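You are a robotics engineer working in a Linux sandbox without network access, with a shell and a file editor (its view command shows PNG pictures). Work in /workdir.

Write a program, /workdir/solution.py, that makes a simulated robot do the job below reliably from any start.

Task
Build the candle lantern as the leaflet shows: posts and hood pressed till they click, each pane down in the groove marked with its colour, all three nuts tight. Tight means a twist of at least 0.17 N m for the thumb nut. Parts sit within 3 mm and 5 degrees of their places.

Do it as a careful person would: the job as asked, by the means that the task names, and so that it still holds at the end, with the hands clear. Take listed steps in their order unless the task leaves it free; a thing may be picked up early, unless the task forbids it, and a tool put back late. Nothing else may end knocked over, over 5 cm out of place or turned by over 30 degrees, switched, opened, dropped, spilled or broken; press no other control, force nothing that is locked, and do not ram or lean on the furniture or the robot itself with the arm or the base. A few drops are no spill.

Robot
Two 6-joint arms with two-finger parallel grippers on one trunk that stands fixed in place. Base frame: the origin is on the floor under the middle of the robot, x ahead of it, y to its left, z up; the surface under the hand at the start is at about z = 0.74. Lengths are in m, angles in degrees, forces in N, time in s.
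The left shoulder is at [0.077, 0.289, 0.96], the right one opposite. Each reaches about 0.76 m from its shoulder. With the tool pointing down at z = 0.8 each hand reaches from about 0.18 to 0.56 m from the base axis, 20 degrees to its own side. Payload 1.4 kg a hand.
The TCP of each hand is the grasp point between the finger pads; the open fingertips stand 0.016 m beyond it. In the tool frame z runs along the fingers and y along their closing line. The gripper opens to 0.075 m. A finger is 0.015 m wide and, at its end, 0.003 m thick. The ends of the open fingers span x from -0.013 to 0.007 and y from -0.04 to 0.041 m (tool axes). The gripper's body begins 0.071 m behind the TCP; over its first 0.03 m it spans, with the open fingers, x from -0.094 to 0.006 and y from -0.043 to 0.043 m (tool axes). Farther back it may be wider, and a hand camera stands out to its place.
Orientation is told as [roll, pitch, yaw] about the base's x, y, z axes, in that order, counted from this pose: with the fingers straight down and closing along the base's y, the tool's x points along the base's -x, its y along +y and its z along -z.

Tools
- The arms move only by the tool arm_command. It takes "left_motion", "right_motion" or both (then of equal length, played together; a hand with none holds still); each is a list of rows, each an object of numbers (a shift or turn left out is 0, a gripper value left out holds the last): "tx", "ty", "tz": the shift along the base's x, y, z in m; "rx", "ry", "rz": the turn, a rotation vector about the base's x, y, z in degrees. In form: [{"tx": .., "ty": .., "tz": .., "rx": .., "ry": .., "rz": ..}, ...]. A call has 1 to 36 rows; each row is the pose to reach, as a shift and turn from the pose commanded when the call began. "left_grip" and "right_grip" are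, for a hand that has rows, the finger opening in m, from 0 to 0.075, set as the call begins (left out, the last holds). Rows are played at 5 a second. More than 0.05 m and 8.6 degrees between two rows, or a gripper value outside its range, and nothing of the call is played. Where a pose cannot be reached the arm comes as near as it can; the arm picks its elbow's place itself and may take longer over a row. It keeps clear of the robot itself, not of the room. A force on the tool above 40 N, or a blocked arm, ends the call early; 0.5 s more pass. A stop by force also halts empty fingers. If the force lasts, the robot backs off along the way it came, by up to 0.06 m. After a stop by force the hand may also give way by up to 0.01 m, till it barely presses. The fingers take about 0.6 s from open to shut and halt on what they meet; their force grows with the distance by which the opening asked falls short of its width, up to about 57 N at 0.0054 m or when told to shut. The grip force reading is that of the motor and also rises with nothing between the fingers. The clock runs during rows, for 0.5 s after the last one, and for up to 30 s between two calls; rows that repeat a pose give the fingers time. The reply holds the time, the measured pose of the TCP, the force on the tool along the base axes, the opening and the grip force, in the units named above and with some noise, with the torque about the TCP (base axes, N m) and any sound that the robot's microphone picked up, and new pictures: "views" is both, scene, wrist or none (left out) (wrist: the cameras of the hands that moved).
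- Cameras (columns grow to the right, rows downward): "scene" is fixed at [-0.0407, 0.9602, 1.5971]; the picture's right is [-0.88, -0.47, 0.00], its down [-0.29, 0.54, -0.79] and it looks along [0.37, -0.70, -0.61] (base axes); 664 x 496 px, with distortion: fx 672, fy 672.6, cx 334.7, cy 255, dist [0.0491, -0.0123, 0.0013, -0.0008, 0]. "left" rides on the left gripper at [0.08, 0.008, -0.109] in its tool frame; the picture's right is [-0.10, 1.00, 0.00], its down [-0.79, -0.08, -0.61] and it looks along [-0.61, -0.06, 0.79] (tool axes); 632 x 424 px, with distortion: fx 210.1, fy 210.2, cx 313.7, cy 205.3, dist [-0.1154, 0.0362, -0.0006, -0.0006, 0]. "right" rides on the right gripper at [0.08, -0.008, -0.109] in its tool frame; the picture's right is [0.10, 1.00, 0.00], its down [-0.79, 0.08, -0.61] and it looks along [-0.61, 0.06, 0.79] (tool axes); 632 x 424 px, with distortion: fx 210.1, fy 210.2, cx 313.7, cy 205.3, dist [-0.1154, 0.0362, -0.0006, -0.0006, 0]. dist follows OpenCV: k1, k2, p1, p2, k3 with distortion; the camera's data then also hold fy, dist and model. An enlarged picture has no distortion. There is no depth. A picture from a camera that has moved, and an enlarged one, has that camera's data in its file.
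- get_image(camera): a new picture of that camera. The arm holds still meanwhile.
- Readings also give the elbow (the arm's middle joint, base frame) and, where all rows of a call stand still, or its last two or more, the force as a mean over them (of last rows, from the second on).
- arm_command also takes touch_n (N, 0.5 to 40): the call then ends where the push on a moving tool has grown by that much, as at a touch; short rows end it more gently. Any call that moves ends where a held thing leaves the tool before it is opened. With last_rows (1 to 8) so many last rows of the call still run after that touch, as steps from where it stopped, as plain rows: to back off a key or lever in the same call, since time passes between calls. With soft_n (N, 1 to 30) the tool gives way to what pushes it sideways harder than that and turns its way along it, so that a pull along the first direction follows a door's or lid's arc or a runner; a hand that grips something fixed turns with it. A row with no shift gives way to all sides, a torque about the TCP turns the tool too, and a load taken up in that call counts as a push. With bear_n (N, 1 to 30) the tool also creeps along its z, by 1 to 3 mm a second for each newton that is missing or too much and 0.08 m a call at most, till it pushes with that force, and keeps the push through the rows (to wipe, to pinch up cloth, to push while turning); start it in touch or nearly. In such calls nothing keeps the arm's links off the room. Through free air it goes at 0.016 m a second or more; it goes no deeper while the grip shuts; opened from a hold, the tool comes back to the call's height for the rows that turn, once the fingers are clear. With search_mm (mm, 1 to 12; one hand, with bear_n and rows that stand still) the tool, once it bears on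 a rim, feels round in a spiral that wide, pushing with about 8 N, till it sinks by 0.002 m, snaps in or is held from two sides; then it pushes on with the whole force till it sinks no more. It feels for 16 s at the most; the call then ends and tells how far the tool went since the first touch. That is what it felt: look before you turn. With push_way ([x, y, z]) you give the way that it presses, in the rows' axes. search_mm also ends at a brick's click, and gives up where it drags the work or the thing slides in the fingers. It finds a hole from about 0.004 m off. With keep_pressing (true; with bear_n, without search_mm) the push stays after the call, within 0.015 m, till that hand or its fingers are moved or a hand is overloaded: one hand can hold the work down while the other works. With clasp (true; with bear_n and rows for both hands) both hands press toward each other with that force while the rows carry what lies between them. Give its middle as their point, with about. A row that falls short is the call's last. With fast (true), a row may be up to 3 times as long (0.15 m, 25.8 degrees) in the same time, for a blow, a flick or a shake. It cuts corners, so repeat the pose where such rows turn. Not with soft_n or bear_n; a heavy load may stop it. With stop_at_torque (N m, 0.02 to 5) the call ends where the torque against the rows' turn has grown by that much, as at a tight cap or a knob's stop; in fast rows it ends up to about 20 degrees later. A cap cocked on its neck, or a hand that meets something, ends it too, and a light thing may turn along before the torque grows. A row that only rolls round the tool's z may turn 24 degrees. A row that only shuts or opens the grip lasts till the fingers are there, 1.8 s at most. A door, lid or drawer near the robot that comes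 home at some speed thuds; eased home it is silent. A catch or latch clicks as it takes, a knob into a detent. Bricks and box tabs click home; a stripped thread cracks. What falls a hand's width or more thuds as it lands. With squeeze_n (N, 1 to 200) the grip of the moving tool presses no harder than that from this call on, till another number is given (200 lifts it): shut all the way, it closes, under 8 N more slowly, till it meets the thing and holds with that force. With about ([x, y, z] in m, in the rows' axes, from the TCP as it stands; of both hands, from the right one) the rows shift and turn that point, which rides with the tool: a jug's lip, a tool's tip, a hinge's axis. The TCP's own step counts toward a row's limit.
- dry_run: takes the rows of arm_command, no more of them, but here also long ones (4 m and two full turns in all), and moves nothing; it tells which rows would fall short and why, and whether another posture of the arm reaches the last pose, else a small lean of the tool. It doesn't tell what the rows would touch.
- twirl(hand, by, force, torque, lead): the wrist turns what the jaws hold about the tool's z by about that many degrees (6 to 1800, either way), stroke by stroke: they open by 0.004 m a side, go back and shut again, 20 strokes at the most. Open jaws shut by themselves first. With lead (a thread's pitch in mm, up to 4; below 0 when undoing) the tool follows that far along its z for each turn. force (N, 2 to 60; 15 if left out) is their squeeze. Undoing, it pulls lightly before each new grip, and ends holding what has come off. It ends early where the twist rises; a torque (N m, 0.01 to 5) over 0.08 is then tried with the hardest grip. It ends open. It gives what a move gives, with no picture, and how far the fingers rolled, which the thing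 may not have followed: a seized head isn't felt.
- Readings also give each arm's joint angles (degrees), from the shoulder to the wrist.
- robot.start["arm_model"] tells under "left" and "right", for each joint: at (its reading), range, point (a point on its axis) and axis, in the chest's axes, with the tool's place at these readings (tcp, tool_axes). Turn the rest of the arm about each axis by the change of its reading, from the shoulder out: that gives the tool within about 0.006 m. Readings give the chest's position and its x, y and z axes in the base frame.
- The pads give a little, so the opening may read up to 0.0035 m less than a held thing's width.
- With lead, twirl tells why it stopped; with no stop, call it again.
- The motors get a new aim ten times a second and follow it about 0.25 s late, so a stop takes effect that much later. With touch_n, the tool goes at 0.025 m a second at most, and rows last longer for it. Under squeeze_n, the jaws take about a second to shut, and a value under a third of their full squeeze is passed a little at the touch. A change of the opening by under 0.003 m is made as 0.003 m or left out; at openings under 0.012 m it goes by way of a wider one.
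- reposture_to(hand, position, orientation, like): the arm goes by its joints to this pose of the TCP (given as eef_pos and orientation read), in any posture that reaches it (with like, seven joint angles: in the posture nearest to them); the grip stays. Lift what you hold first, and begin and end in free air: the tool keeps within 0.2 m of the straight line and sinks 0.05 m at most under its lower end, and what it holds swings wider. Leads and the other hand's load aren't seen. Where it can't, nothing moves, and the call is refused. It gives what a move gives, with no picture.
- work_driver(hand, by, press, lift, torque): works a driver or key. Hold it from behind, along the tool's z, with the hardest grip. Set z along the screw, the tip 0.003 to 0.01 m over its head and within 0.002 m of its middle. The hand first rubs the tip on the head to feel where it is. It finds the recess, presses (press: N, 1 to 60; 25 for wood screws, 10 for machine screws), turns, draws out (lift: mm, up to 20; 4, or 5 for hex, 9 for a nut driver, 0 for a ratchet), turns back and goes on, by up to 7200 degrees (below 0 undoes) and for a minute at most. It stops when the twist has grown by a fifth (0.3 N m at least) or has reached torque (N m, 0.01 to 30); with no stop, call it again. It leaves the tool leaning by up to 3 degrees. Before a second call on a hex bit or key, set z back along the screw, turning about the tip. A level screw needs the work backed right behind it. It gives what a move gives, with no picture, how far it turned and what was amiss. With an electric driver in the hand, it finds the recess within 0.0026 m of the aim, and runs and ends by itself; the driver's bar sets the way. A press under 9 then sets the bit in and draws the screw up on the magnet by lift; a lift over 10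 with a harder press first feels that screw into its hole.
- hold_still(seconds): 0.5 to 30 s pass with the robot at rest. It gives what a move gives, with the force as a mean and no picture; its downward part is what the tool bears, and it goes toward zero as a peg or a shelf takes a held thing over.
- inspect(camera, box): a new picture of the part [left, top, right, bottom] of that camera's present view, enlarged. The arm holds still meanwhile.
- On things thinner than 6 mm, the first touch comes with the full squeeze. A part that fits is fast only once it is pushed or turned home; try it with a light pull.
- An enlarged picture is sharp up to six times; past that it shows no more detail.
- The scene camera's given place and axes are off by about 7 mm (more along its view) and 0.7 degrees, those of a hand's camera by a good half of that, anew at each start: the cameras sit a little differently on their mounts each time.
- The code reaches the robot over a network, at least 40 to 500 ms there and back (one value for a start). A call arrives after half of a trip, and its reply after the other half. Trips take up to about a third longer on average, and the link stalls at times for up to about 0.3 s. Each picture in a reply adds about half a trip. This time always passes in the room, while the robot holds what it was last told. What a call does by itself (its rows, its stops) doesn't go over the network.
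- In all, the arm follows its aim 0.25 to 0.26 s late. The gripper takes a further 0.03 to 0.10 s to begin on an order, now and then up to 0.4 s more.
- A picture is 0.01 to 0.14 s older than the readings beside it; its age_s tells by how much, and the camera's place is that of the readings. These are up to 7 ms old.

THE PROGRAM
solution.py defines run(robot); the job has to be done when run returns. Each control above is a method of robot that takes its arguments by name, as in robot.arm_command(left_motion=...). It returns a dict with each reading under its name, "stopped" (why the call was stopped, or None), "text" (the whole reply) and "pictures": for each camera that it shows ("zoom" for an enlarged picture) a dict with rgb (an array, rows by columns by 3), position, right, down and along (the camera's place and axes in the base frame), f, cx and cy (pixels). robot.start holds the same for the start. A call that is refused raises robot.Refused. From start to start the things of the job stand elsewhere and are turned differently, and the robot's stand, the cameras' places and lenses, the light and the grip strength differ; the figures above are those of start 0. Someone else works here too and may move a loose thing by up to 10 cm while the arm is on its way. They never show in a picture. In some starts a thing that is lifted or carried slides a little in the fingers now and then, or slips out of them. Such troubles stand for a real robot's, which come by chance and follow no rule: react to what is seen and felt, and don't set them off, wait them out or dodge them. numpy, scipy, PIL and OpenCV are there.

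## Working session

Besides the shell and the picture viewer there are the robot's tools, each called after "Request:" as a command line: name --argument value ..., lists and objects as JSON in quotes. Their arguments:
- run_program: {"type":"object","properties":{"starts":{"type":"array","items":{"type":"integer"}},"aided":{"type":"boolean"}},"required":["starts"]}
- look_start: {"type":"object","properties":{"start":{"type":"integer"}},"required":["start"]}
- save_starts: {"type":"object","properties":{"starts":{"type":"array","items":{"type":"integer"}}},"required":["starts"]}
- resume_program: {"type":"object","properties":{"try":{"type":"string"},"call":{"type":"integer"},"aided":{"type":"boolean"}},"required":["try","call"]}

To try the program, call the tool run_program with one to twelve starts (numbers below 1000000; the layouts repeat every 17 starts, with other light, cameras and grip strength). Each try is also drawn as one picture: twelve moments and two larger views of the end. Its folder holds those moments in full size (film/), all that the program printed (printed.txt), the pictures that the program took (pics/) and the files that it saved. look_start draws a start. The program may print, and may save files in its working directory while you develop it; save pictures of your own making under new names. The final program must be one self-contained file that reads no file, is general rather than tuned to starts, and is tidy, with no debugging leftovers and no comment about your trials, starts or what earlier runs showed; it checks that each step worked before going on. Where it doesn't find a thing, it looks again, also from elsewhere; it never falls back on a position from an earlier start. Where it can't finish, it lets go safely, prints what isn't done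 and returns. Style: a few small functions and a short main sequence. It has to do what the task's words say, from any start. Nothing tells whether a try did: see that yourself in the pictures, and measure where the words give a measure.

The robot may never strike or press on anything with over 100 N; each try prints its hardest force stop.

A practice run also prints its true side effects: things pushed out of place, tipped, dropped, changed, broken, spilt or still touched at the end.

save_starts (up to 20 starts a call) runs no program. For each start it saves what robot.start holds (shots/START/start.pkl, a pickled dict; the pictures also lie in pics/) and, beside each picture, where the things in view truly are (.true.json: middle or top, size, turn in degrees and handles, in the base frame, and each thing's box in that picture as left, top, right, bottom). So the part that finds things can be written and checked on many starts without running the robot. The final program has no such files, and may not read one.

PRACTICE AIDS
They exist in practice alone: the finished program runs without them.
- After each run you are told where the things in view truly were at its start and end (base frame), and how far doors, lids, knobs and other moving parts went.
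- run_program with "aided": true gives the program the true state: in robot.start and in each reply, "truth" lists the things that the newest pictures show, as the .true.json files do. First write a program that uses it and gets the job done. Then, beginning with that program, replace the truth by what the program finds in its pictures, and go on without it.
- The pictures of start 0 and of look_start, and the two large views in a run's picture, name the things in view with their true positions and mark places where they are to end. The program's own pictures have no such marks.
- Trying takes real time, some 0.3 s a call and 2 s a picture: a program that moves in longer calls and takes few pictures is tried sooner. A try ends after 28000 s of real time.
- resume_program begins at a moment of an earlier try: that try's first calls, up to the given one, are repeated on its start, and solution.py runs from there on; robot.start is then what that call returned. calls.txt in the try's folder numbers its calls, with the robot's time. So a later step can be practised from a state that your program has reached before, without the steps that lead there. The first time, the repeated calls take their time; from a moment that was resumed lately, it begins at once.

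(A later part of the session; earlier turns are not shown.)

```bash
cd /workdir/runs && awk '/\[c(99[0-9]|10[0-3][0-9]) /' 019_start11/log.txt | grep -v "glide\|fit#" | cut -c1-200; echo; awk '/\[c9[3-6][0-9] /' 019_start4/log.txt | grep -v "glide\|fit#" | cut -c1-200; echo; awk '/\[c(89[0-9]|9[0-3][0-9]) /' 019_start8/log.txt | grep -v "glide\|fit#" | cut -c1-200; grep -n "snap" 019_start{4,8,11,6}/log.txt | cut -c1-100
```

```text
[c992 1822s cpu193]     turn 29 [-0.09, -0.06, 0.03] [-3.8, 3.3, 0.4] 0.0246 [-0.2 -0.   0.4 -0.3 -0.4 -0.3]
[c997 1838s cpu193]     turn 24 [0.02, -0.08, 0.04] [-3.3, 2.2, -3.8] 0.0246 [-0.3  0.3 -0.4  0.1 -0.4 -0. ]
[c999 1841s cpu193]     turn 1 [-0.05, -0.05, 0.04] [1.1, 0.3, -1.0] 0.0238 [-0.3  0.1  0.  -0.2 -0.4 -0.1]
[c1000 1842s cpu193]     turn 1 [-0.03, 0.03, 0.04] [-1.7, 3.4, 0.7] 0.0238 [-0.3  0.1 -0.1 -0.1 -0.4 -0.1]
[c1001 1844s cpu193]     turn 1 [-0.07, -0.08, 0.07] [-3.3, 2.4, 0.1] 0.0238 [-0.3 -0.1  0.2 -0.3 -0.5  0. ]
[c1006 1860s cpu193]    TEXT ['heard: pop']
[c1006 1860s cpu193]     turn 24 [-0.02, 0.0, 0.04] [-1.9, 2.1, -3.7] 0.0246 [-0.2  0.2 -0.3  0.1 -0.5 -0.6]
[c1007 1861s cpu193]    TEXT ['heard: snap']
[c1008 1862s cpu193]     turn 1 [-0.06, -0.35, 0.13] [-5.6, 3.9, -0.4] 0.0238 [-0.2 -0.4  0.6 -0.6 -0.4 -0.5]
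[c1009 1864s cpu193]     turn 1 [0.17, 0.22, 0.12] [2.8, -0.7, 0.0] 0.0238 [-0.2  0.   0.1 -0.1 -0.4 -0.5]
[c1010 1865s cpu193]     turn 1 [0.02, 0.24, 0.13] [4.6, -2.0, 2.0] 0.0238 [-0.2  0.1 -0.2  0.3 -0.5 -1.1]
[c1011 1866s cpu193]     turn 1 [0.22, 0.24, 0.11] [-0.8, 1.2, 0.0] 0.0238 [-0.2  0.  -0.   0.2 -0.5 -1. ]
[c1012 1868s cpu193]     turn 1 [0.16, 0.22, 0.16] [-1.3, 1.1, -0.7] 0.0238 [-0.2  0.  -0.   0.1 -0.4 -0.8]
[c1013 1869s cpu193]     turn 1 [-0.17, -0.24, 0.18] [-5.4, 3.8, -0.5] 0.0238 [-0.2 -0.2  0.3 -0.2 -0.4 -0.7]
[c1014 1870s cpu193]     turn 1 [-0.03, 0.08, 0.15] [4.5, -0.9, 0.9] 0.0238 [-0.2 -0.1  0.2  0.  -0.4 -1.2]
[c1015 1871s cpu193]     turn 1 [0.17, 0.16, 0.21] [3.7, -0.4, 0.2] 0.0238 [-0.2 -0.   0.1  0.1 -0.4 -1.1]
[c1016 1873s cpu193]     turn 1 [0.15, 0.19, 0.22] [5.5, -1.8, 1.0] 0.0238 [-0.2  0.1 -0.1  0.3 -0.4 -1.3]
[c1017 1874s cpu193]     turn 1 [0.01, 0.1, 0.23] [-3.9, 2.7, -0.6] 0.0238 [-0.2  0.  -0.1  0.3 -0.4 -1.3]
[c1022 1892s cpu193]     turn 24 [0.01, -0.08, 0.1] [-2.2, 2.7, -2.8] 0.0246 [-0.2  0.2 -0.1  0.2  0.  -0.6]
[c1024 1894s cpu193]     turn 1 [0.07, 0.19, 0.21] [-2.9, 2.4, -0.9] 0.0238 [-0.2  0.3 -0.3  0.4  0.1 -1.2]
[c1025 1896s cpu193]     turn 1 [-0.01, -0.09, 0.23] [-3.0, 1.8, 0.3] 0.0238 [-0.2 -0.1  0.3 -0.   0.  -1.7]
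[c1026 1897s cpu193]     turn 1 [0.08, 0.14, 0.28] [1.7, -0.3, 2.9] 0.0238 [-0.2 -0.   0.2  0.   0.1 -1.7]
[c1027 1898s cpu193]     turn 1 [0.11, 0.2, 0.27] [0.6, 0.0, 0.4] 0.0238 [-0.2 -0.1  0.4 -0.1  0.1 -1.7]
[c1028 1899s cpu193]     turn 1 [0.15, 0.22, 0.31] [2.6, -1.7, -1.3] 0.0238 [-0.2 -0.   0.3 -0.2  0.1 -1.6]
[c1032 1903s cpu194]     off [-0.5  0.3 -0.2] [ 0.1 -0.2  0. ]
[c1032 1903s cpu194] TIGHT after 2344 height -0.2
[c1032 1903s cpu194] CHECKPOINT 1032 nut
[c1032 1903s cpu194] PLAN nut 0.06299607358855656 10
[c1032 1903s cpu194] WAY nut 0.06299607358855656 left 10
[c1032 1903s cpu194] travel left cost 0.00 rows 25 of 1
[c1039 1918s cpu194] grasped nut 0.0234

[c930 1695s cpu182]     turn 1 [0.24, -0.23, 0.09] [-5.5, -3.4, 0.8] 0.0236 [-0.2  0.1  0.1 -0.1 -0.1 -0.4]
[c931 1696s cpu182]     turn 1 [0.03, -0.14, 0.1] [0.4, 1.3, 1.8] 0.0236 [-0.2  0.1  0.1 -0.  -0.1 -0.8]
[c936 1712s cpu182]     turn 24 [0.01, -0.07, 0.1] [-4.3, -3.1, -0.5] 0.0243 [-0.2  0.2 -0.1  0.1  0.3 -0.7]
[c938 1715s cpu182]     turn 1 [0.02, 0.01, 0.16] [-2.5, -1.5, 0.6] 0.0234 [-0.2  0.1  0.   0.1  0.1 -1. ]
[c939 1717s cpu182]     turn 1 [0.03, -0.06, 0.19] [-4.6, -2.8, -0.7] 0.0234 [-0.2  0.1 -0.   0.1  0.1 -1.1]
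[c940 1718s cpu182]     turn 1 [-0.05, -0.06, 0.23] [-1.6, -1.5, 1.4] 0.0234 [-0.1  0.1 -0.1  0.3  0.  -1.5]
[c941 1720s cpu182]     turn 1 [-0.07, -0.1, 0.32] [-5.4, -3.0, -0.6] 0.0234 [-0.1  0.   0.1  0.2  0.1 -2. ]
[c942 1721s cpu182]     turn 1 [-0.04, -0.01, 0.25] [-2.0, -1.7, -0.4] 0.0234 [-0.1  0.1 -0.   0.2  0.1 -1.8]
[c943 1722s cpu182]    TEXT ['heard: pop']
[c943 1722s cpu182]     turn 1 [-0.02, 0.01, 0.28] [-4.5, -3.3, 0.4] 0.0234 [-0.1  0.1 -0.1  0.3  0.1 -1.7]
[c944 1724s cpu182]    TEXT ['heard: snap']
[c944 1724s cpu182]     turn 1 [-0.09, -0.01, 0.32] [-2.5, -1.6, -0.2] 0.0234 [-0.1  0.1  0.   0.3  0.2 -2.2]
[c945 1725s cpu183]     turn 1 [-0.06, -0.04, 0.39] [1.8, 1.5, 0.8] 0.0234 [-0.1  0.   0.2  0.3  0.1 -2.4]
[c949 1729s cpu183]     off [ 0.5 -0.2 -0.1] [-0.1  0.2 -0. ]
[c949 1729s cpu183] TIGHT after 2344 height -0.1
[c949 1729s cpu183] CHECKPOINT 949 nut
[c949 1729s cpu183] PLAN nut 5.103800329935224 54
[c949 1729s cpu183] ASIDE nut [np.float64(6.88), np.float64(6.88), inf] 54 [0.4  0.46]
[c949 1729s cpu183] travel right cost 0.03 rows 19 of 1
[c950 1735s cpu183] travel left cost 0.01 rows 26 of 1
[c952 1741s cpu184] MISHAP ('nut', None, array([0.708, 0.012, 0.739])) Trouble('out of reach') ['persist', 'install', 'bring', 'move_aside', 'take', 'grasp', 'way'] [('left', 0.045), ('right', 0.0374)
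[c954 1744s cpu184] travel left cost 0.12 rows 17 of 7
[c956 1749s cpu186] FOUND base 0.6170099496104273 None [-0.0008  0.0005 -0.0001]
[c956 1749s cpu186] travel left cost 0.00 rows 9 of 1
[c958 1755s cpu187] FOUND nut 0.6851398786350655 None [-0.0019  0.0007  0.001 ]
[c958 1755s cpu187] PLAN nut 5.087954172043581 54
[c958 1755s cpu187] ASIDE nut [np.float64(6.87), np.float64(6.86), inf] 54 [0.4  0.46]
[c958 1755s cpu188] travel left cost 0.18 rows 15 of 6
[c960 1760s cpu188] MISHAP ('nut', None, array([0.708, 0.012, 0.739])) Trouble('out of reach') ['persist', 'install', 'bring', 'move_aside', 'take', 'grasp', 'way'] [('left', 0.045), ('right', 0.0374)
[c962 1763s cpu188] travel left cost 0.12 rows 17 of 7
[c964 1768s cpu190] FOUND base 0.5437798686254331 None [0.0009 0.0012 0.0002]
[c964 1768s cpu190] travel left cost 0.00 rows 12 of 1
[c966 1774s cpu191] settle [0.5341 0.5714]
[c966 1774s cpu191] travel left cost 0.00 rows 12 of 1
[c968 1778s cpu191] FOUND nut 0.7003554137112229 None [-0.0009  0.0012  0.0006]
[c968 1778s cpu191] PLAN nut 5.200215955079274 54
[c968 1778s cpu192] ASIDE nut [np.float64(6.98), np.float64(6.97), inf] 54 [0.4  0.46]
[c968 1778s cpu192] travel left cost 0.24 rows 16 of 7

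[c890 1526s cpu174]    TEXT ['stops so far: 4']
[c890 1526s cpu174]     turn 1 [0.19, -0.18, 0.11] [-5.6, -3.8, 0.0] 0.0235 [-0.1  0.3 -0.2  0.1 -0.2 -0.2]
[c891 1527s cpu174]    TEXT ['stops so far: 4']
[c891 1527s cpu174]     turn 1 [0.14, -0.18, 0.07] [-4.0, -2.6, -0.2] 0.0235 [ 0.   0.3 -0.2  0.2 -0.3 -0.4]
[c892 1528s cpu174]    TEXT ['stops so far: 4']
[c893 1529s cpu174]    TEXT ['stops so far: 4']
[c894 1535s cpu174]    TEXT ['stops so far: 4']
[c895 1537s cpu174]    TEXT ['stops so far: 4']
[c896 1543s cpu174]    TEXT ['stops so far: 4']
[c896 1543s cpu174]     turn 23 [0.02, -0.08, 0.03] [-4.2, -2.8, -2.7] 0.0244 [ 0.1  0.2 -0.3  0.3 -0.3 -0.3]
[c897 1544s cpu174]    TEXT ['stops so far: 4']
[c898 1545s cpu174]    TEXT ['stops so far: 4']
[c898 1545s cpu174]     turn 1 [0.15, -0.11, 0.06] [2.4, 2.1, 0.3] 0.0238 [ 0.1 -0.1  0.3 -0.1 -0.3 -0.6]
[c899 1546s cpu174]    TEXT ['stops so far: 4']
[c899 1546s cpu174]     turn 1 [0.0, 0.08, 0.05] [2.7, 2.0, -0.6] 0.0238 [-0.   0.   0.1 -0.1 -0.3 -0.3]
[c900 1548s cpu174]    TEXT ['stops so far: 4']
[c900 1548s cpu174]     turn 1 [-0.01, 0.13, 0.07] [2.7, 2.8, 0.5] 0.0238 [ 0.   0.1  0.   0.1 -0.2 -0.3]
[c901 1548s cpu174]    TEXT ['stops so far: 4']
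[c902 1549s cpu174]    TEXT ['stops so far: 4']
[c903 1555s cpu174]    TEXT ['stops so far: 4']
[c904 1557s cpu174]    TEXT ['stops so far: 4']
[c905 1562s cpu174]    TEXT ['stops so far: 4']
[c905 1562s cpu174]     turn 23 [0.07, -0.05, 0.13] [-2.1, -1.0, -0.9] 0.0241 [ 0.1 -0.1  0.1  0.1  0.1 -0.6]
[c906 1564s cpu174]    TEXT ['stops so far: 4']
[c907 1565s cpu174]    TEXT ['heard: pop', 'stops so far: 4']
[c907 1565s cpu174]     turn 1 [-0.15, 0.13, 0.19] [5.1, 4.0, 0.9] 0.0235 [-0.   0.1 -0.   0.3  0.2 -1.3]
[c908 1566s cpu174]    TEXT ['heard: snap', 'stops so far: 4']
[c908 1566s cpu174]     turn 1 [0.07, -0.01, 0.17] [-0.5, -1.6, -0.3] 0.0235 [-0.   0.3 -0.5  0.6  0.2 -1.4]
[c909 1567s cpu174]    TEXT ['stops so far: 4']
[c909 1567s cpu174]     turn 1 [0.19, -0.13, 0.29] [0.1, -1.5, -0.7] 0.0235 [-0.1 -0.2  0.2  0.1  0.1 -1.7]
[c910 1568s cpu174]    TEXT ['stops so far: 4']
[c910 1568s cpu174]     turn 1 [-0.09, 0.03, 0.29] [4.7, 2.0, 1.2] 0.0235 [ 0.1  0.  -0.   0.4  0.1 -1.7]
[c911 1570s cpu174]    TEXT ['stops so far: 4']
[c911 1570s cpu174]     turn 1 [-0.01, 0.08, 0.32] [2.7, 0.9, 1.1] 0.0235 [-0.1 -0.   0.1  0.3  0.1 -1.8]
[c912 1571s cpu174]    TEXT ['stops so far: 4']
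[c912 1571s cpu174]     turn 1 [0.01, -0.05, 0.33] [0.2, 0.0, 0.1] 0.0235 [ 0.1  0.1 -0.2  0.5  0.1 -2.2]
[c913 1572s cpu174]    TEXT ['stops so far: 4']
[c914 1572s cpu174]    TEXT ['stops so far: 4']
[c915 1574s cpu174]    TEXT ['stops so far: 4']
[c916 1574s cpu174]     off [ 0.7 -0.2 -0.2] [-0.2  0.2 -0. ]
[c916 1574s cpu174] TIGHT after 2256 height -0.2
[c916 1574s cpu174] CHECKPOINT 916 nut
[c916 1574s cpu174] PLAN nut 0.9159269635810745 34
[c916 1574s cpu174] WAY nut 0.9159269635810745 left 34
[c916 1574s cpu175] travel right cost 0.00 rows 20 of 1
[c917 1580s cpu175]    TEXT ['stops so far: 4']
[c917 1580s cpu175] travel left cost 0.09 rows 20 of 5
[c918 1585s cpu175]    TEXT ['stops so far: 4']
[c920 1587s cpu175]    TEXT ['stops so far: 4']
[c921 1589s cpu175]    TEXT ['stops so far: 4']
[c922 1590s cpu175]    TEXT ['stops so far: 4']
[c923 1591s cpu175]    TEXT ['stops so far: 4']
[c923 1591s cpu175] grasped nut 0.0235
[c924 1592s cpu175]    TEXT ['stops so far: 4']
[c925 1594s cpu175]    TEXT ['stops so far: 4']
[c925 1594s cpu176] travel left cost 0.30 rows 19 of 7
[c926 1599s cpu176]    TEXT ['stops so far: 4']
[c926 1599s cpu176] travel right cost 0.00 rows 20 of 1
[c927 1604s cpu176]    TEXT ['stops so far: 4']
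[c929 1604s cpu177]     off [-1.   2.3 17. ] [-0.2  2.   0.2]
[c930 1606s cpu177]    TEXT ['stops so far: 4']
[c932 1606s cpu177]     off [-0.2  1.7 11.4] [-0.2  0.3  0.2]
[c933 1608s cpu177]    TEXT ['stops so far: 4']
[c935 1608s cpu178]     off [-0.1  1.6 10.2] [-0.3  0.1  0.2]
[c936 1610s cpu178]    TEXT ['stops so far: 4']
[c938 1610s cpu178]     off [ 0.1  1.5 10.7] [-0.3  0.1  0.2]
[c939 1612s cpu178]    TEXT ['stops so far: 4']
019_start4/log.txt:737:[c425 749s cpu96]    TEXT ['heard: snap']
019_start4/log.txt:787:[c455 801s cpu100]    TEXT ['heard: snap']
019_start4/log.txt:849:[c491 859s cpu105]    TEXT ['heard: snap']
019_start4/log.txt:1578:[c944 1724s cpu182]    TEXT ['heard: snap']
019_start4/log.txt:1915:[c1114 2061s cpu227]    TEXT ['heard: snap']
019_start8/log.txt:805:[c399 709s cpu91]    TEXT ['heard: snap', 'stops so far: 4']
019_start8/log.txt:868:[c426 753s cpu94]    TEXT ['heard: snap', 'stops so far: 4']
019_start8/log.txt:929:[c452 796s cpu98]    TEXT ['heard: snap', 'stops so far: 4']
019_start8/log.txt:1956:[c908 1566s cpu174]    TEXT ['heard: snap', 'stops so far: 4']
019_start8/log.txt:2668:[c1270 2356s cpu218]    TEXT ['heard: snap', 'stops so far: 4']
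019_start11/log.txt:645:[c372 682s cpu92]    TEXT ['heard: snap']
019_start11/log.txt:706:[c407 734s cpu97]    TEXT ['heard: snap']
019_start11/log.txt:755:[c436 784s cpu102]    TEXT ['heard: snap']
019_start11/log.txt:1511:[c897 1599s cpu181]    TEXT ['heard: snap']
019_start11/log.txt:1642:[c1007 1861s cpu193]    TEXT ['heard: snap']
019_start6/log.txt:517:[c311 565s cpu77]    TEXT ['heard: snap']
019_start6/log.txt:561:[c338 609s cpu81]    TEXT ['heard: snap']
019_start6/log.txt:604:[c364 653s cpu85]    TEXT ['heard: snap']
019_start6/log.txt:1598:[c1096 2094s cpu183]    TEXT ['heard: snap']
```

View /workdir/runs/019_start11/film.png

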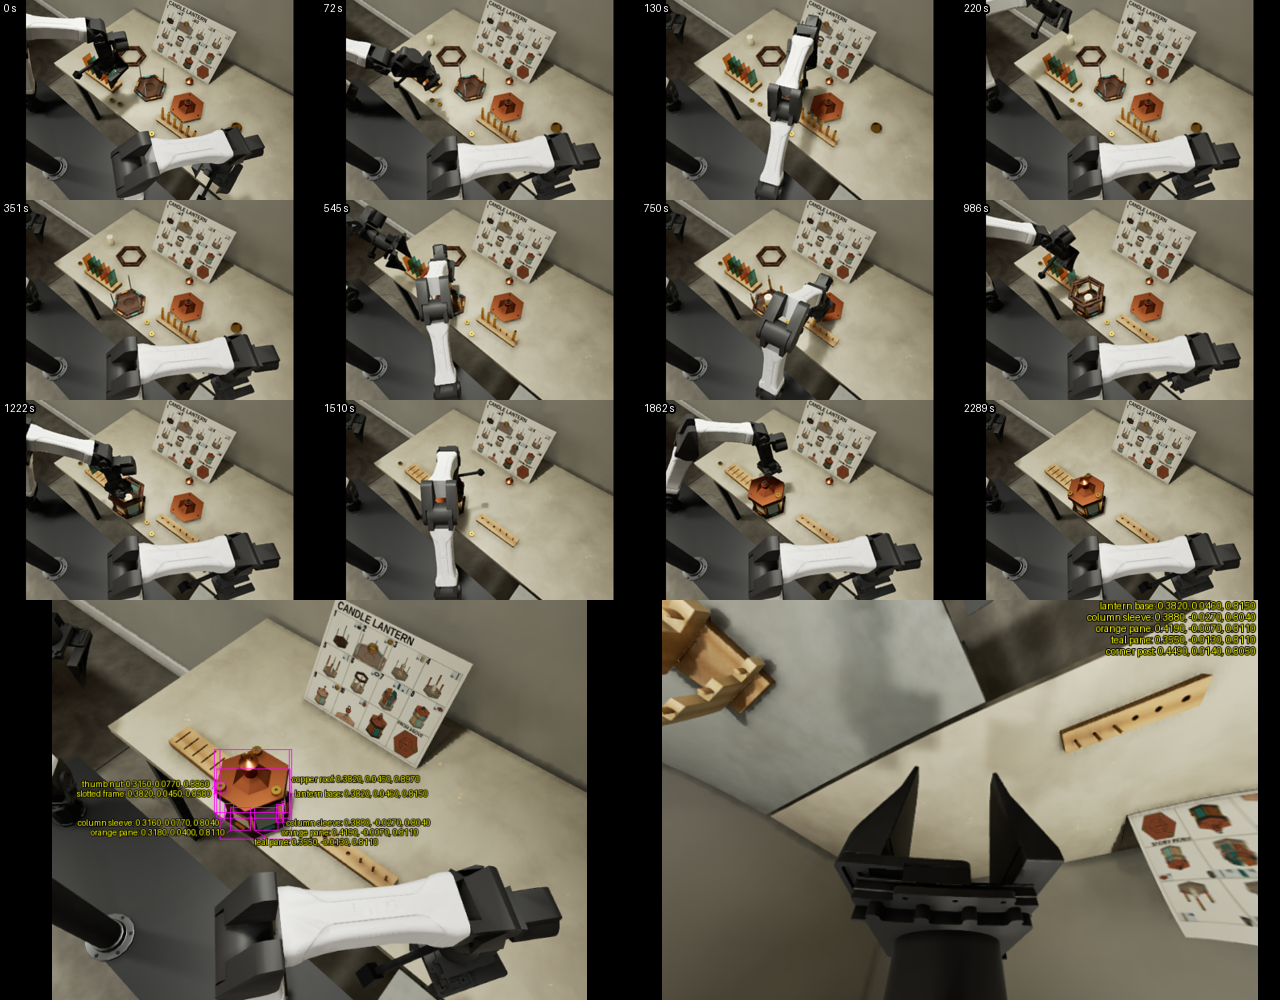

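```bash
cd /workdir/runs && for s in 0 1 4 6 8 9 11 12 13 2 7 10; do echo "== $s"; grep "MISHAP\|RIM\|GAVE\|FINISH" 019_start$s/log.txt | sed 's/\[(.left.*//; s/array(//; s/.persist., //' | cut -c1-190; done
```

```text
== 0
[c58 125s cpu25] MISHAP None Trouble('the arm falls short') ['survey', 'calibrate_arm', 'travel'] 
[c903 1707s cpu183] MISHAP ('nut', None, [ 0.458, -0.241,  0.74 ])) Trouble('the nut is not where it was') ['install', 'bring', 'insert', 'take', 'grasp'] 
[c937 1764s cpu190] RIM nut 0.0055
[c949 1775s cpu192] RIM nut 0.0055
[c961 1786s cpu194] RIM nut 0.0055
[c976 1799s cpu198] RIM nut 0.0055
[c976 1799s cpu198] MISHAP ('nut', 'right', [0.458, 0.089, 0.888])) Trouble('the nut does not go in') ['install', 'bring', 'insert', 'enter'] 
[c983 1814s cpu201] MISHAP ('nut', 'right', [ 0.237, -0.47 ,  0.982])) Trouble('no free way') ['install', 'bring', 'insert', 'travel'] 
[c988 1821s cpu204] MISHAP ('nut', 'right', [ 0.236, -0.47 ,  0.982])) Trouble('no free way') ['install', 'bring', 'insert', 'travel'] 
[c993 1829s cpu207] MISHAP ('nut', 'right', [ 0.236, -0.47 ,  0.981])) Trouble('no free way') ['install', 'bring', 'insert', 'travel'] 
[c994 1829s cpu207] GAVE UP nut
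[c1152 2202s cpu222] FINISHED 1
== 1
[c329 693s cpu85] RIM post 0.009
[c414 849s cpu96] MISHAP ('frame', 'left', [0.601, 0.276, 0.854])) Trouble('stopped in row 5 (left hand): the held thing left the tool; the commanded pose is now the measured one') ['install
[c544 1072s cpu120] MISHAP ('pane', 'left', [0.402, 0.208, 0.778])) Trouble('out of reach') ['install', 'bring', 'insert', 'way'] 
[c811 1564s cpu176] RIM nut 0.0055
[c906 1826s cpu183] MISHAP ('nut', None, [ 0.459, -0.18 ,  0.74 ])) Trouble('the nut is not where it was') ['install', 'bring', 'insert', 'take', 'grasp'] 
[c936 1888s cpu190] RIM nut 0.0055
[c945 1898s cpu191] RIM nut 0.0055
[c954 1908s cpu193] RIM nut 0.0055
[c963 1918s cpu195] RIM nut 0.0055
[c963 1918s cpu195] MISHAP ('nut', 'right', [0.455, 0.083, 0.888])) Trouble('the nut does not go in') ['install', 'bring', 'insert', 'enter'] 
[c970 1934s cpu199] MISHAP ('nut', 'right', [ 0.253, -0.474,  0.984])) Trouble('no free way') ['install', 'bring', 'insert', 'travel'] 
[c975 1943s cpu202] MISHAP ('nut', 'right', [ 0.254, -0.474,  0.982])) Trouble('no free way') ['install', 'bring', 'insert', 'travel'] 
[c980 1953s cpu206] MISHAP ('nut', 'right', [ 0.253, -0.473,  0.983])) Trouble('no free way') ['install', 'bring', 'insert', 'travel'] 
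[c981 1953s cpu206] GAVE UP nut
[c1026 2034s cpu213] MISHAP ('nut', None, [0.33 , 0.073, 0.887])) Trouble('the nut is not where it should be') ['install', 'bring', 'insert', 'measure'] 
[c1079 2134s cpu225] RIM nut 0.0055
[c1094 2150s cpu228] RIM nut 0.0055
[c1103 2160s cpu230] RIM nut 0.0055
[c1121 2180s cpu234] RIM nut 0.0055
[c1121 2180s cpu234] MISHAP ('nut', 'right', [0.328, 0.077, 0.901])) Trouble('the nut does not go in') ['install', 'bring', 'insert', 'enter'] 
[c1128 2197s cpu237] MISHAP ('nut', 'right', [ 0.258, -0.478,  0.981])) Trouble('no free way') ['install', 'bring', 'insert', 'travel'] 
[c1133 2206s cpu241] MISHAP ('nut', 'right', [ 0.257, -0.478,  0.981])) Trouble('no free way') ['install', 'bring', 'insert', 'travel'] 
[c1138 2215s cpu244] MISHAP ('nut', 'right', [ 0.257, -0.478,  0.981])) Trouble('no free way') ['install', 'bring', 'insert', 'travel'] 
[c1139 2215s cpu244] GAVE UP nut
[c1183 2314s cpu249] FINISHED 2
== 4
[c171 364s cpu49] RIM cup 0.005
[c189 381s cpu53] RIM cup 0.005
[c316 593s cpu76] RIM sleeve 0.133
[c334 609s cpu80] RIM sleeve 0.133
[c405 724s cpu92] RIM post 0.009
[c414 732s cpu94] RIM post 0.009
[c952 1741s cpu184] MISHAP ('nut', None, [0.708, 0.012, 0.739])) Trouble('out of reach') ['install', 'bring', 'move_aside', 'take', 'grasp', 'way'] 
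[c960 1760s cpu188] MISHAP ('nut', None, [0.708, 0.012, 0.739])) Trouble('out of reach') ['install', 'bring', 'move_aside', 'take', 'grasp', 'way'] 
[c970 1784s cpu192] MISHAP ('nut', None, [0.708, 0.013, 0.739])) Trouble('out of reach') ['install', 'bring', 'move_aside', 'take', 'grasp', 'way'] 
[c978 1803s cpu196] MISHAP ('nut', None, [0.709, 0.012, 0.739])) Trouble('out of reach') ['install', 'bring', 'move_aside', 'take', 'grasp', 'way'] 
[c986 1822s cpu200] MISHAP ('nut', None, [0.708, 0.013, 0.739])) Trouble('out of reach') ['install', 'bring', 'move_aside', 'take', 'grasp', 'way'] 
[c987 1822s cpu200] GAVE UP nut
[c1014 1874s cpu205] MISHAP ('nut', None, [0.365, 0.073, 0.886])) Trouble('the nut is not where it should be') ['install', 'bring', 'insert', 'measure'] 
[c1028 1906s cpu210] MISHAP ('nut', None, [0.36 , 0.068, 0.877])) Trouble('the nut is not where it was') ['install', 'bring', 'insert', 'take', 'grasp'] 
[c1040 1929s cpu213] MISHAP ('nut', None, [0.36 , 0.068, 0.877])) Trouble('the nut is not where it was') ['install', 'bring', 'insert', 'take', 'grasp'] 
[c1052 1952s cpu217] MISHAP ('nut', None, [0.36 , 0.069, 0.875])) Trouble('the nut is not where it was') ['install', 'bring', 'insert', 'take', 'grasp'] 
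[c1064 1975s cpu221] MISHAP ('nut', None, [0.36 , 0.068, 0.877])) Trouble('the nut is not where it was') ['install', 'bring', 'insert', 'take', 'grasp'] 
[c1065 1975s cpu221] GAVE UP nut
[c1121 2080s cpu228] FINISHED 2
== 6
[c675 1141s cpu144] MISHAP ('nut', None, [ 0.4 , -0.16,  0.74])) Trouble('the nut is not where it was') ['install', 'bring', 'insert', 'take', 'grasp'] 
[c1103 2111s cpu184] FINISHED 0
== 8
[c136 283s cpu48] MISHAP ('base', 'right', [0.615, 0.037, 0.741])) Trouble('stopped in row 9 (right hand): the arm was blocked; the commanded pose is now the measured one') ['carry_base', 't
[c142 290s cpu49] MISHAP ('base', 'right', [0.388, 0.041, 0.741])) Trouble('stopped in row 13 (right hand): the arm was blocked; the commanded pose is now the measured one') ['carry_base', '
[c150 298s cpu50] MISHAP ('base', 'right', [0.399, 0.053, 0.738])) Trouble('stopped in row 5 (right hand): the arm was blocked; the commanded pose is now the measured one') ['carry_base', 's
[c158 306s cpu51] MISHAP ('base', 'right', [0.401, 0.051, 0.739])) Trouble('stopped in row 5 (right hand): the arm was blocked; the commanded pose is now the measured one') ['carry_base', 's
[c185 351s cpu55] MISHAP ('cup', 'right', [ 0.39 , -0.398,  0.771])) Trouble('stopped in row 6 (right hand): the held thing left the tool; the commanded pose is now the measured one') ['inst
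[c231 432s cpu63] MISHAP ('candle', None, [0.672, 0.536, 0.74 ])) Trouble('the fingers missed the candle') ['install', 'bring', 'move_aside', 'take', 'grasp'] 
[c239 451s cpu66] MISHAP ('candle', None, [0.663, 0.521, 0.74 ])) Trouble('the arm falls short') ['install', 'bring', 'move_aside', 'take', 'grasp', 'go_alone', 'travel'] 
[c243 455s cpu66] MISHAP ('candle', None, [0.663, 0.521, 0.74 ])) Trouble('the arm falls short') ['recover', 'find_again', 'searching_views', 'view_from_above', 'go_alone', 'travel'] 
[c560 959s cpu119] RIM pane 0.0075
[c599 1012s cpu126] RIM pane 0.1155
[c709 1170s cpu145] MISHAP ('pane', 'left', [0.485, 0.415, 0.778])) Trouble('out of reach') ['install', 'bring', 'insert', 'way'] 
[c717 1186s cpu148] MISHAP ('pane', 'left', [0.269, 0.488, 0.862])) Trouble('no hand can bring the pane there') ['install', 'bring', 'pass_over', 'insert', 'take'] 
[c724 1196s cpu152] MISHAP ('pane', 'left', [0.283, 0.492, 0.864])) Trouble('no free way') ['install', 'bring', 'pass_over', 'insert', 'travel'] 
[c727 1200s cpu153] MISHAP ('pane', 'left', [0.283, 0.492, 0.864])) Trouble('the pane has slipped') ['recover', 'see_held'] 
[c730 1202s cpu153] MISHAP ('pane', 'left', [0.283, 0.492, 0.863])) Trouble('the pane has slipped') ['recover', 'see_held'] 
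[c731 1202s cpu153] GAVE UP pane
[c947 1617s cpu180] RIM nut 0.0055
[c1028 1840s cpu185] MISHAP ('nut', None, [0.465, 0.097, 0.878])) Trouble('stopped in row 20 (left hand): the held thing left the tool; the commanded pose is now the measured one') ['install
[c1054 1905s cpu189] MISHAP ('nut', None, [0.465, 0.098, 0.879])) Trouble('stopped in row 19 (left hand): the held thing left the tool; the commanded pose is now the measured one') ['install
[c1070 1934s cpu193] MISHAP ('nut', None, [0.466, 0.099, 0.879])) Trouble('stopped in row 22 (left hand): the held thing left the tool; the commanded pose is now the measured one') ['install
[c1086 1964s cpu197] MISHAP ('nut', None, [0.466, 0.098, 0.879])) Trouble('stopped in row 17 (left hand): the held thing left the tool; the commanded pose is now the measured one') ['install
[c1102 1993s cpu201] MISHAP ('nut', None, [0.466, 0.099, 0.879])) Trouble('stopped in row 21 (left hand): the held thing left the tool; the commanded pose is now the measured one') ['install
[c1103 1993s cpu201] GAVE UP nut
[c1113 2011s cpu201] MISHAP ('nut', None, [0.378, 0.458, 0.738])) Trouble('the fingers missed the nut') ['install', 'bring', 'insert', 'take', 'grasp'] 
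[c1277 2373s cpu218] FINISHED 2
== 9
[c208 412s cpu60] MISHAP ('candle', 'left', [0.631, 0.443, 0.741])) Trouble('out of reach') ['install', 'bring', 'insert', 'take', 'move', 'way'] 
[c214 424s cpu62] MISHAP ('candle', 'left', [0.237, 0.47 , 0.952])) Trouble('no free way') ['install', 'bring', 'insert', 'travel'] 
[c219 430s cpu65] MISHAP ('candle', 'left', [0.237, 0.469, 0.952])) Trouble('no free way') ['install', 'bring', 'insert', 'travel'] 
[c224 437s cpu67] MISHAP ('candle', 'left', [0.236, 0.469, 0.952])) Trouble('no free way') ['install', 'bring', 'insert', 'travel'] 
[c229 443s cpu69] MISHAP ('candle', 'left', [0.236, 0.469, 0.952])) Trouble('no free way') ['install', 'bring', 'insert', 'travel'] 
[c230 443s cpu69] GAVE UP candle
== 11
[c338 649s cpu86] RIM post 0.009
[c356 664s cpu90] RIM post 0.009
[c545 959s cpu123] RIM pane 0.0075
[c812 1370s cpu175] RIM nut 0.0055
[c933 1653s cpu188] RIM nut 0.0055
[c1183 2249s cpu210] RIM hood 0.0103
[c1209 2288s cpu214] FINISHED 0
== 12
[c140 286s cpu51] MISHAP ('base', 'left', [0.434, 0.022, 0.796])) Trouble('stopped in row 8 (left hand): the held thing left the tool; the commanded pose is now the measured one') ['carry_ba
[c200 370s cpu61] RIM cup 0.005
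[c218 383s cpu65] RIM cup 0.005
[c236 396s cpu70] RIM cup 0.005
[c245 403s cpu71] RIM cup 0.005
[c245 403s cpu71] MISHAP ('cup', 'right', [0.396, 0.043, 0.755])) Trouble('the cup does not go in') ['install', 'bring', 'insert', 'enter'] 
[c254 422s cpu75] MISHAP ('cup', 'right', [ 0.251, -0.482,  0.979])) Trouble('no free way') ['install', 'bring', 'insert', 'travel'] 
[c259 429s cpu77] MISHAP ('cup', 'right', [ 0.251, -0.482,  0.979])) Trouble('no free way') ['install', 'bring', 'insert', 'travel'] 
[c266 438s cpu80] MISHAP ('cup', 'right', [ 0.25 , -0.482,  0.979])) Trouble('no free way') ['install', 'bring', 'insert', 'travel'] 
[c271 445s cpu82] MISHAP ('cup', 'right', [ 0.25 , -0.482,  0.979])) Trouble('no free way') ['install', 'bring', 'insert', 'travel'] 
[c272 445s cpu82] GAVE UP cup
[c523 800s cpu122] RIM post 0.009
[c1001 1592s cpu202] MISHAP ('nut', None, [0.584, 0.213, 0.74 ])) Trouble('the nut is not where it was') ['install', 'bring', 'insert', 'take', 'grasp'] 
[c1148 1906s cpu216] RIM nut 0.0055
[c1166 1919s cpu220] RIM nut 0.0055
[c1311 2249s cpu232] FINISHED 1
== 13
[c193 433s cpu56] MISHAP ('candle', None, [0.635, 0.511, 0.74 ])) Trouble('the candle is not where it was') ['install', 'bring', 'insert', 'take', 'grasp'] 
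[c419 850s cpu91] RIM post 0.009
[c434 872s cpu93] MISHAP ('post', 'right', [0.416, 0.147, 0.748])) Trouble('stopped in row 7 (right hand): the arm was blocked; the commanded pose is now the measured one') ['install', 'brin
[c465 959s cpu120] MISHAP ('post', 'right', [ 0.545, -0.114,  0.896])) Trouble('the base is lost') ['recover', 'find_again'] 
[c495 1054s cpu144] MISHAP ('post', 'right', [ 0.578, -0.1  ,  0.936])) Trouble('the base is lost') ['recover', 'find_again'] 
[c498 1069s cpu144] MISHAP ('post', 'right', [ 0.579, -0.1  ,  1.   ])) Trouble('the post has slipped') ['recover', 'see_held'] 
[c501 1073s cpu144] MISHAP ('post', 'right', [ 0.555, -0.11 ,  1.051])) Trouble('the post has slipped') ['recover', 'see_held'] 
[c502 1073s cpu144] GAVE UP post
[c525 1124s cpu147] MISHAP ('frame', 'left', [0.428, 0.075, 0.898])) Trouble('the lantern is not where it was') ['install', 'bring', 'insert', 'measure'] 
[c556 1211s cpu175] MISHAP ('frame', 'left', [0.275, 0.415, 0.981])) Trouble('the base is lost') ['recover', 'find_again'] 
[c585 1304s cpu202] MISHAP ('frame', 'left', [0.271, 0.417, 0.981])) Trouble('the base is lost') ['recover', 'find_again'] 
[c614 1395s cpu228] MISHAP ('frame', 'left', [0.273, 0.416, 0.981])) Trouble('the base is lost') ['recover', 'find_again'] 
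[c643 1485s cpu253] MISHAP ('frame', 'left', [0.273, 0.416, 0.981])) Trouble('the base is lost') ['recover', 'find_again'] 
[c644 1485s cpu253] GAVE UP frame
[c666 1551s cpu256] MISHAP ('pane', 'left', [0.388, 0.124, 0.874])) Trouble('the lantern is not where it was') ['install', 'bring', 'pass_over', 'insert', 'measure'] 
[c697 1647s cpu281] MISHAP ('pane', 'left', [0.233, 0.477, 0.873])) Trouble('the base is lost') ['recover', 'find_again'] 
[c726 1742s cpu305] MISHAP ('pane', 'left', [0.252, 0.484, 0.873])) Trouble('the base is lost') ['recover', 'find_again'] 
[c755 1843s cpu329] MISHAP ('pane', 'left', [0.253, 0.485, 0.868])) Trouble('the base is lost') ['recover', 'find_again'] 
[c784 1941s cpu354] MISHAP ('pane', 'left', [0.255, 0.485, 0.865])) Trouble('the base is lost') ['recover', 'find_again'] 
[c785 1941s cpu354] GAVE UP pane
== 2
[c295 549s cpu70] RIM sleeve 0.133
[c448 792s cpu93] MISHAP ('frame', 'left', [0.438, 0.053, 0.891])) Trouble('the lantern is not where it was') ['install', 'bring', 'insert', 'measure'] 
[c479 868s cpu116] MISHAP ('frame', 'left', [0.23 , 0.546, 0.989])) Trouble('the base is lost') ['recover', 'find_again'] 
[c508 948s cpu138] MISHAP ('frame', 'left', [0.229, 0.545, 0.99 ])) Trouble('the base is lost') ['recover', 'find_again'] 
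[c537 1028s cpu160] MISHAP ('frame', 'left', [0.231, 0.543, 0.987])) Trouble('the base is lost') ['recover', 'find_again'] 
[c566 1108s cpu183] MISHAP ('frame', 'left', [0.229, 0.544, 0.988])) Trouble('the base is lost') ['recover', 'find_again'] 
[c567 1108s cpu183] GAVE UP frame
== 7
[c107 241s cpu52] MISHAP None Trouble('not found: candle') ['survey', 'find_loose'] 
[c212 481s cpu99] MISHAP None Trouble('not found: candle') ['survey', 'find_loose'] 
[c317 719s cpu144] MISHAP None Trouble('not found: candle') ['survey', 'find_loose'] 
[c422 956s cpu187] MISHAP None Trouble('not found: candle') ['survey', 'find_loose'] 
[c527 1192s cpu229] MISHAP None Trouble('not found: candle') ['survey', 'find_loose'] 
== 10
```

```bash
cd /workdir/runs && awk '/\[c9(1[0-9]|[2-4][0-9]) /' 019_start0/log.txt | grep -v "register" | cut -c1-200
```

```text
[c910 1728s cpu184]     glide right miss [-0.07  0.28 -0.22  0.09 -0.47  0.03] lead [ 1.  1. -1.  1.  1. -1.] mm [-0.8  1.1  1.1] w 0.00
[c911 1728s cpu184]   fit#586 find_again nut right q=0.00 at [0.4568 0.0859 0.8843] d [0. 0. 0.] [0. 0. 0.]
[c911 1728s cpu184]   fit#587 find_again nut right q=0.00 at [0.3286 0.085  0.8843] d [0. 0. 0.] [0. 0. 0.]
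[c911 1728s cpu184]   fit#588 candidates nut right q=0.61 at [ 0.4537 -0.3318  0.7391] d [ 1.7  0.2 -0.9] [ 0.  0. -0.]
[c911 1728s cpu184] FOUND nut 0.6122517294195412 None [-0.0042 -0.0905 -0.0009]
[c911 1728s cpu185] PLAN nut 0.7258087126121628 34
[c911 1728s cpu185] WAY nut 0.7258087126121628 right 34
[c911 1728s cpu185] travel right cost 0.00 rows 13 of 1
[c912 1732s cpu185]     glide right miss [ 0.22  0.26 -0.09 -0.09 -0.1   0.09] lead [-1. -1.  1. -1.  1.  1.] mm [-0.7 -0.7  0.6] w 0.00
[c913 1732s cpu185]   fit#589 grasp nut right q=0.48 at [ 0.4549 -0.3324  0.7377] d [ 1.2 -0.6 -2.3] [-0.   0.3 -0. ]
[c914 1734s cpu185]     glide right miss [-0.04  0.22 -0.01  0.03 -0.06 -0.16] lead [ 1.   1.   1.  -1.  -0.9  0.9] mm [ 0.6 -0.5  1.5] w 0.00
[c915 1736s cpu185]     glide right miss [ 0.   -0.11 -0.07  0.22 -0.01 -0.12] lead [ 0.6  1.   1.  -1.  -1.  -1. ] mm [-0.1 -0.6 -0.5] w 0.00
[c916 1737s cpu185] grasped nut 0.0237
[c918 1740s cpu185]     glide right miss [-0.02 -0.12 -0.15  0.4   0.09  0.01] lead [ 0.  -1.  -1.   1.  -0.3  0.2] mm [ 0.3  0.1 -0.9] w 0.48
[c918 1740s cpu186] travel right cost 0.30 rows 27 of 7
[c919 1748s cpu186]     glide right miss [-0.24  0.16 -0.67  0.71  0.19  0.29] lead [ 1.  1.  1. -1. -1. -1.] mm [-1.4  1.9 -0.8] w 0.47
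[c919 1748s cpu186] travel left cost 0.00 rows 15 of 1
[c920 1752s cpu186]     glide left miss [ 0.22  0.47  0.41 -1.07 -0.4  -0.26] lead [-1. -1.  1. -1.  1.  1.] mm [-2.1  1.4  2.3] w 0.00
[c922 1752s cpu186]   fit#592 measure nut right+left q=0.65 at [0.4544 0.0872 0.8996] d [-0.6 -0.7  1. ] [-0.1  0.1 -0. ]
[c922 1752s cpu186]   fit#593 measure nut right+left q=0.68 at [0.4541 0.0866 0.8999] d [-1.  -1.3  1.3] [-0.7  0.6 -0. ]
[c922 1752s cpu186]     off [-2.4  0.7 15.5] [ 0.   0.  -0.3]
[c923 1754s cpu186]     glide right miss [-0.03 -0.02 -0.28 -0.08  0.14  0.13] lead [-0.4  1.  -1.   0.9  1.   1. ] mm [-1.8  0.  -1.4] w 0.54
[c925 1754s cpu187]   fit#596 measure nut right+left q=0.68 at [0.4548 0.0887 0.8965] d [-0.2 -0.3  0.3] [-0.1  0.1 -0. ]
[c925 1754s cpu187]   fit#597 measure nut right+left q=0.67 at [0.4546 0.0886 0.8966] d [-0.5 -0.4  0.3] [-0.5  0.6  0. ]
[c925 1754s cpu187]     off [-1.2  0.6 12.2] [ 0.   0.5 -0.2]
[c926 1757s cpu187]     glide right miss [ 0.02 -0.11  0.34 -0.11  0.13  0.19] lead [-0.  -0.5  1.  -1.   1.   1. ] mm [0.5 0.5 0.2] w 0.51
[c928 1757s cpu188]   fit#600 measure nut right+left q=0.70 at [0.457  0.0897 0.8942] d [-0.2 -0.3  0.2] [-0.2  0.1 -0. ]
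[c928 1757s cpu188]   fit#601 measure nut right+left q=0.70 at [0.4568 0.0895 0.8943] d [-0.4 -0.5  0.2] [-0.8  0.7 -0. ]
[c928 1757s cpu188]     off [ 1.3  0.8 10.4] [ 0.   0.  -0.2]
[c929 1759s cpu188]     glide right miss [0.08 0.01 0.18 0.07 0.2  0.07] lead [-0.6 -1.   1.  -1.   1.   1. ] mm [0.9 0.3 0.7] w 0.48
[c931 1759s cpu188]   fit#604 measure nut right+left q=0.68 at [0.4581 0.0887 0.8962] d [ 0.  -0.1  0.1] [-0.1  0.1 -0. ]
[c931 1759s cpu188]   fit#605 measure nut right+left q=0.68 at [0.4582 0.0886 0.8961] d [ 0.2 -0.1 -0. ] [-0.5  0.4 -0. ]
[c931 1759s cpu188]     off [ 1.5  0.7 11.9] [-0.  -0.1 -0.1]
[c932 1762s cpu188]     glide right miss [ 0.01  0.11  0.3  -0.5   0.14 -0.01] lead [-0.3 -1.   1.  -1.   1.   1. ] mm [-0.9 -0.1  1.4] w 0.48
[c934 1762s cpu189]   fit#608 measure nut right+left q=0.70 at [0.4569 0.0878 0.8937] d [ 0.1  0.  -0.2] [-0.  0. -0.]
[c934 1762s cpu189]   fit#609 measure nut right+left q=0.69 at [0.4569 0.0877 0.8937] d [ 0.2 -0.  -0.3] [-0.2  0.2 -0. ]
[c934 1762s cpu189]     off [-0.1  0.7  9.9] [-0.   0.2 -0.1]
[c935 1764s cpu189]     glide right miss [ 0.01  0.54 -0.11 -0.1   0.13 -0.01] lead [-0.   0.6  1.  -1.   1.   1. ] mm [-0.3 -0.2  4.5] w 0.48
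[c935 1764s cpu189]     off [-0.2 -0.   3. ] [-0.1 -0.4 -0.1]
[c937 1764s cpu189]   fit#612 measure nut right+left q=0.76 at [0.4577 0.0876 0.8868] d [-0.1 -0.1  0. ] [-0.1  0.1 -0. ]
[c937 1764s cpu190]   fit#613 measure nut right+left q=0.76 at [0.4576 0.0875 0.8868] d [-0.1 -0.2  0. ] [-0.4  0.4 -0. ]
[c937 1764s cpu190]     off [-0.  -0.1  3.3] [-0.2 -0.3 -0.2]
[c937 1764s cpu190] RIM nut 0.0055
[c938 1767s cpu190]     glide right miss [ 0.03  0.11 -0.32  0.27  0.09  0.03] lead [-0.3  1.  -1.   1.   1.   1. ] mm [-0.2  0.2  0.2] w 0.48
[c940 1767s cpu190]   fit#616 measure nut right+left q=0.71 at [0.4576 0.0886 0.897 ] d [ 0.  0. -0.] [-0.  0. -0.]
[c940 1767s cpu190]   fit#617 measure nut right+left q=0.71 at [0.4576 0.0885 0.897 ] d [ 0.  -0.  -0.1] [-0.2  0.2 -0. ]
[c940 1767s cpu190]     off [ 0.8  0.8 12.8] [ 0.1 -0.2  0.1]
[c941 1770s cpu190]     glide right miss [-0.09 -0.01 -0.02  0.34 -0.02 -0.07] lead [ 0.3  1.   1.  -1.  -0.1  0.8] mm [-0.3  2.   0.6] w 0.45
[c943 1770s cpu191]   fit#620 measure nut right+left q=0.71 at [0.4577 0.0899 0.8944] d [ 0.1  0.  -0. ] [-0.  0. -0.]
[c943 1770s cpu191]   fit#621 measure nut right+left q=0.71 at [0.4578 0.0899 0.8944] d [ 0.1  0.  -0.1] [-0.1  0.1 -0. ]
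[c943 1770s cpu191]     off [ 2.2  0.6 10.8] [ 0.  -0.4 -0. ]
[c944 1772s cpu191]     glide right miss [ 0.   -0.   -0.29  0.12  0.04 -0.06] lead [ 0.1 -1.   1.   1.  -0.2  1. ] mm [-0.7 -0.3 -1.8] w 0.47
[c946 1772s cpu191]   fit#624 measure nut right+left q=0.70 at [0.4556 0.0883 0.8933] d [-0. -0.  0.] [-0.  0. -0.]
[c946 1772s cpu191]   fit#625 measure nut right+left q=0.71 at [0.4556 0.0882 0.8933] d [-0.1 -0.1  0. ] [-0.2  0.3 -0. ]
[c946 1772s cpu191]     off [-0.8  0.8  8.8] [0.1 0.3 0. ]
[c947 1775s cpu191]     glide right miss [-0.02  0.21  0.59 -0.7   0.   -0.04] lead [ 0.2  1.   1.  -1.  -0.6  1. ] mm [-0.5  0.4  4.5] w 0.47
[c947 1775s cpu191]     off [0.  0.6 3. ] [-0.  -0.1  0.1]
[c949 1775s cpu192]   fit#628 measure nut right+left q=0.74 at [0.4568 0.0886 0.8874] d [-0.  -0.1  0.1] [-0.  0. -0.]
[c949 1775s cpu192]   fit#629 measure nut right+left q=0.73 at [0.4568 0.0885 0.8873] d [ 0.  -0.1  0.1] [-0.1  0.1 -0. ]
[c949 1775s cpu192]     off [0.5 0.4 4. ] [-0.  -0.1 -0.1]
[c949 1775s cpu192] RIM nut 0.0055
```

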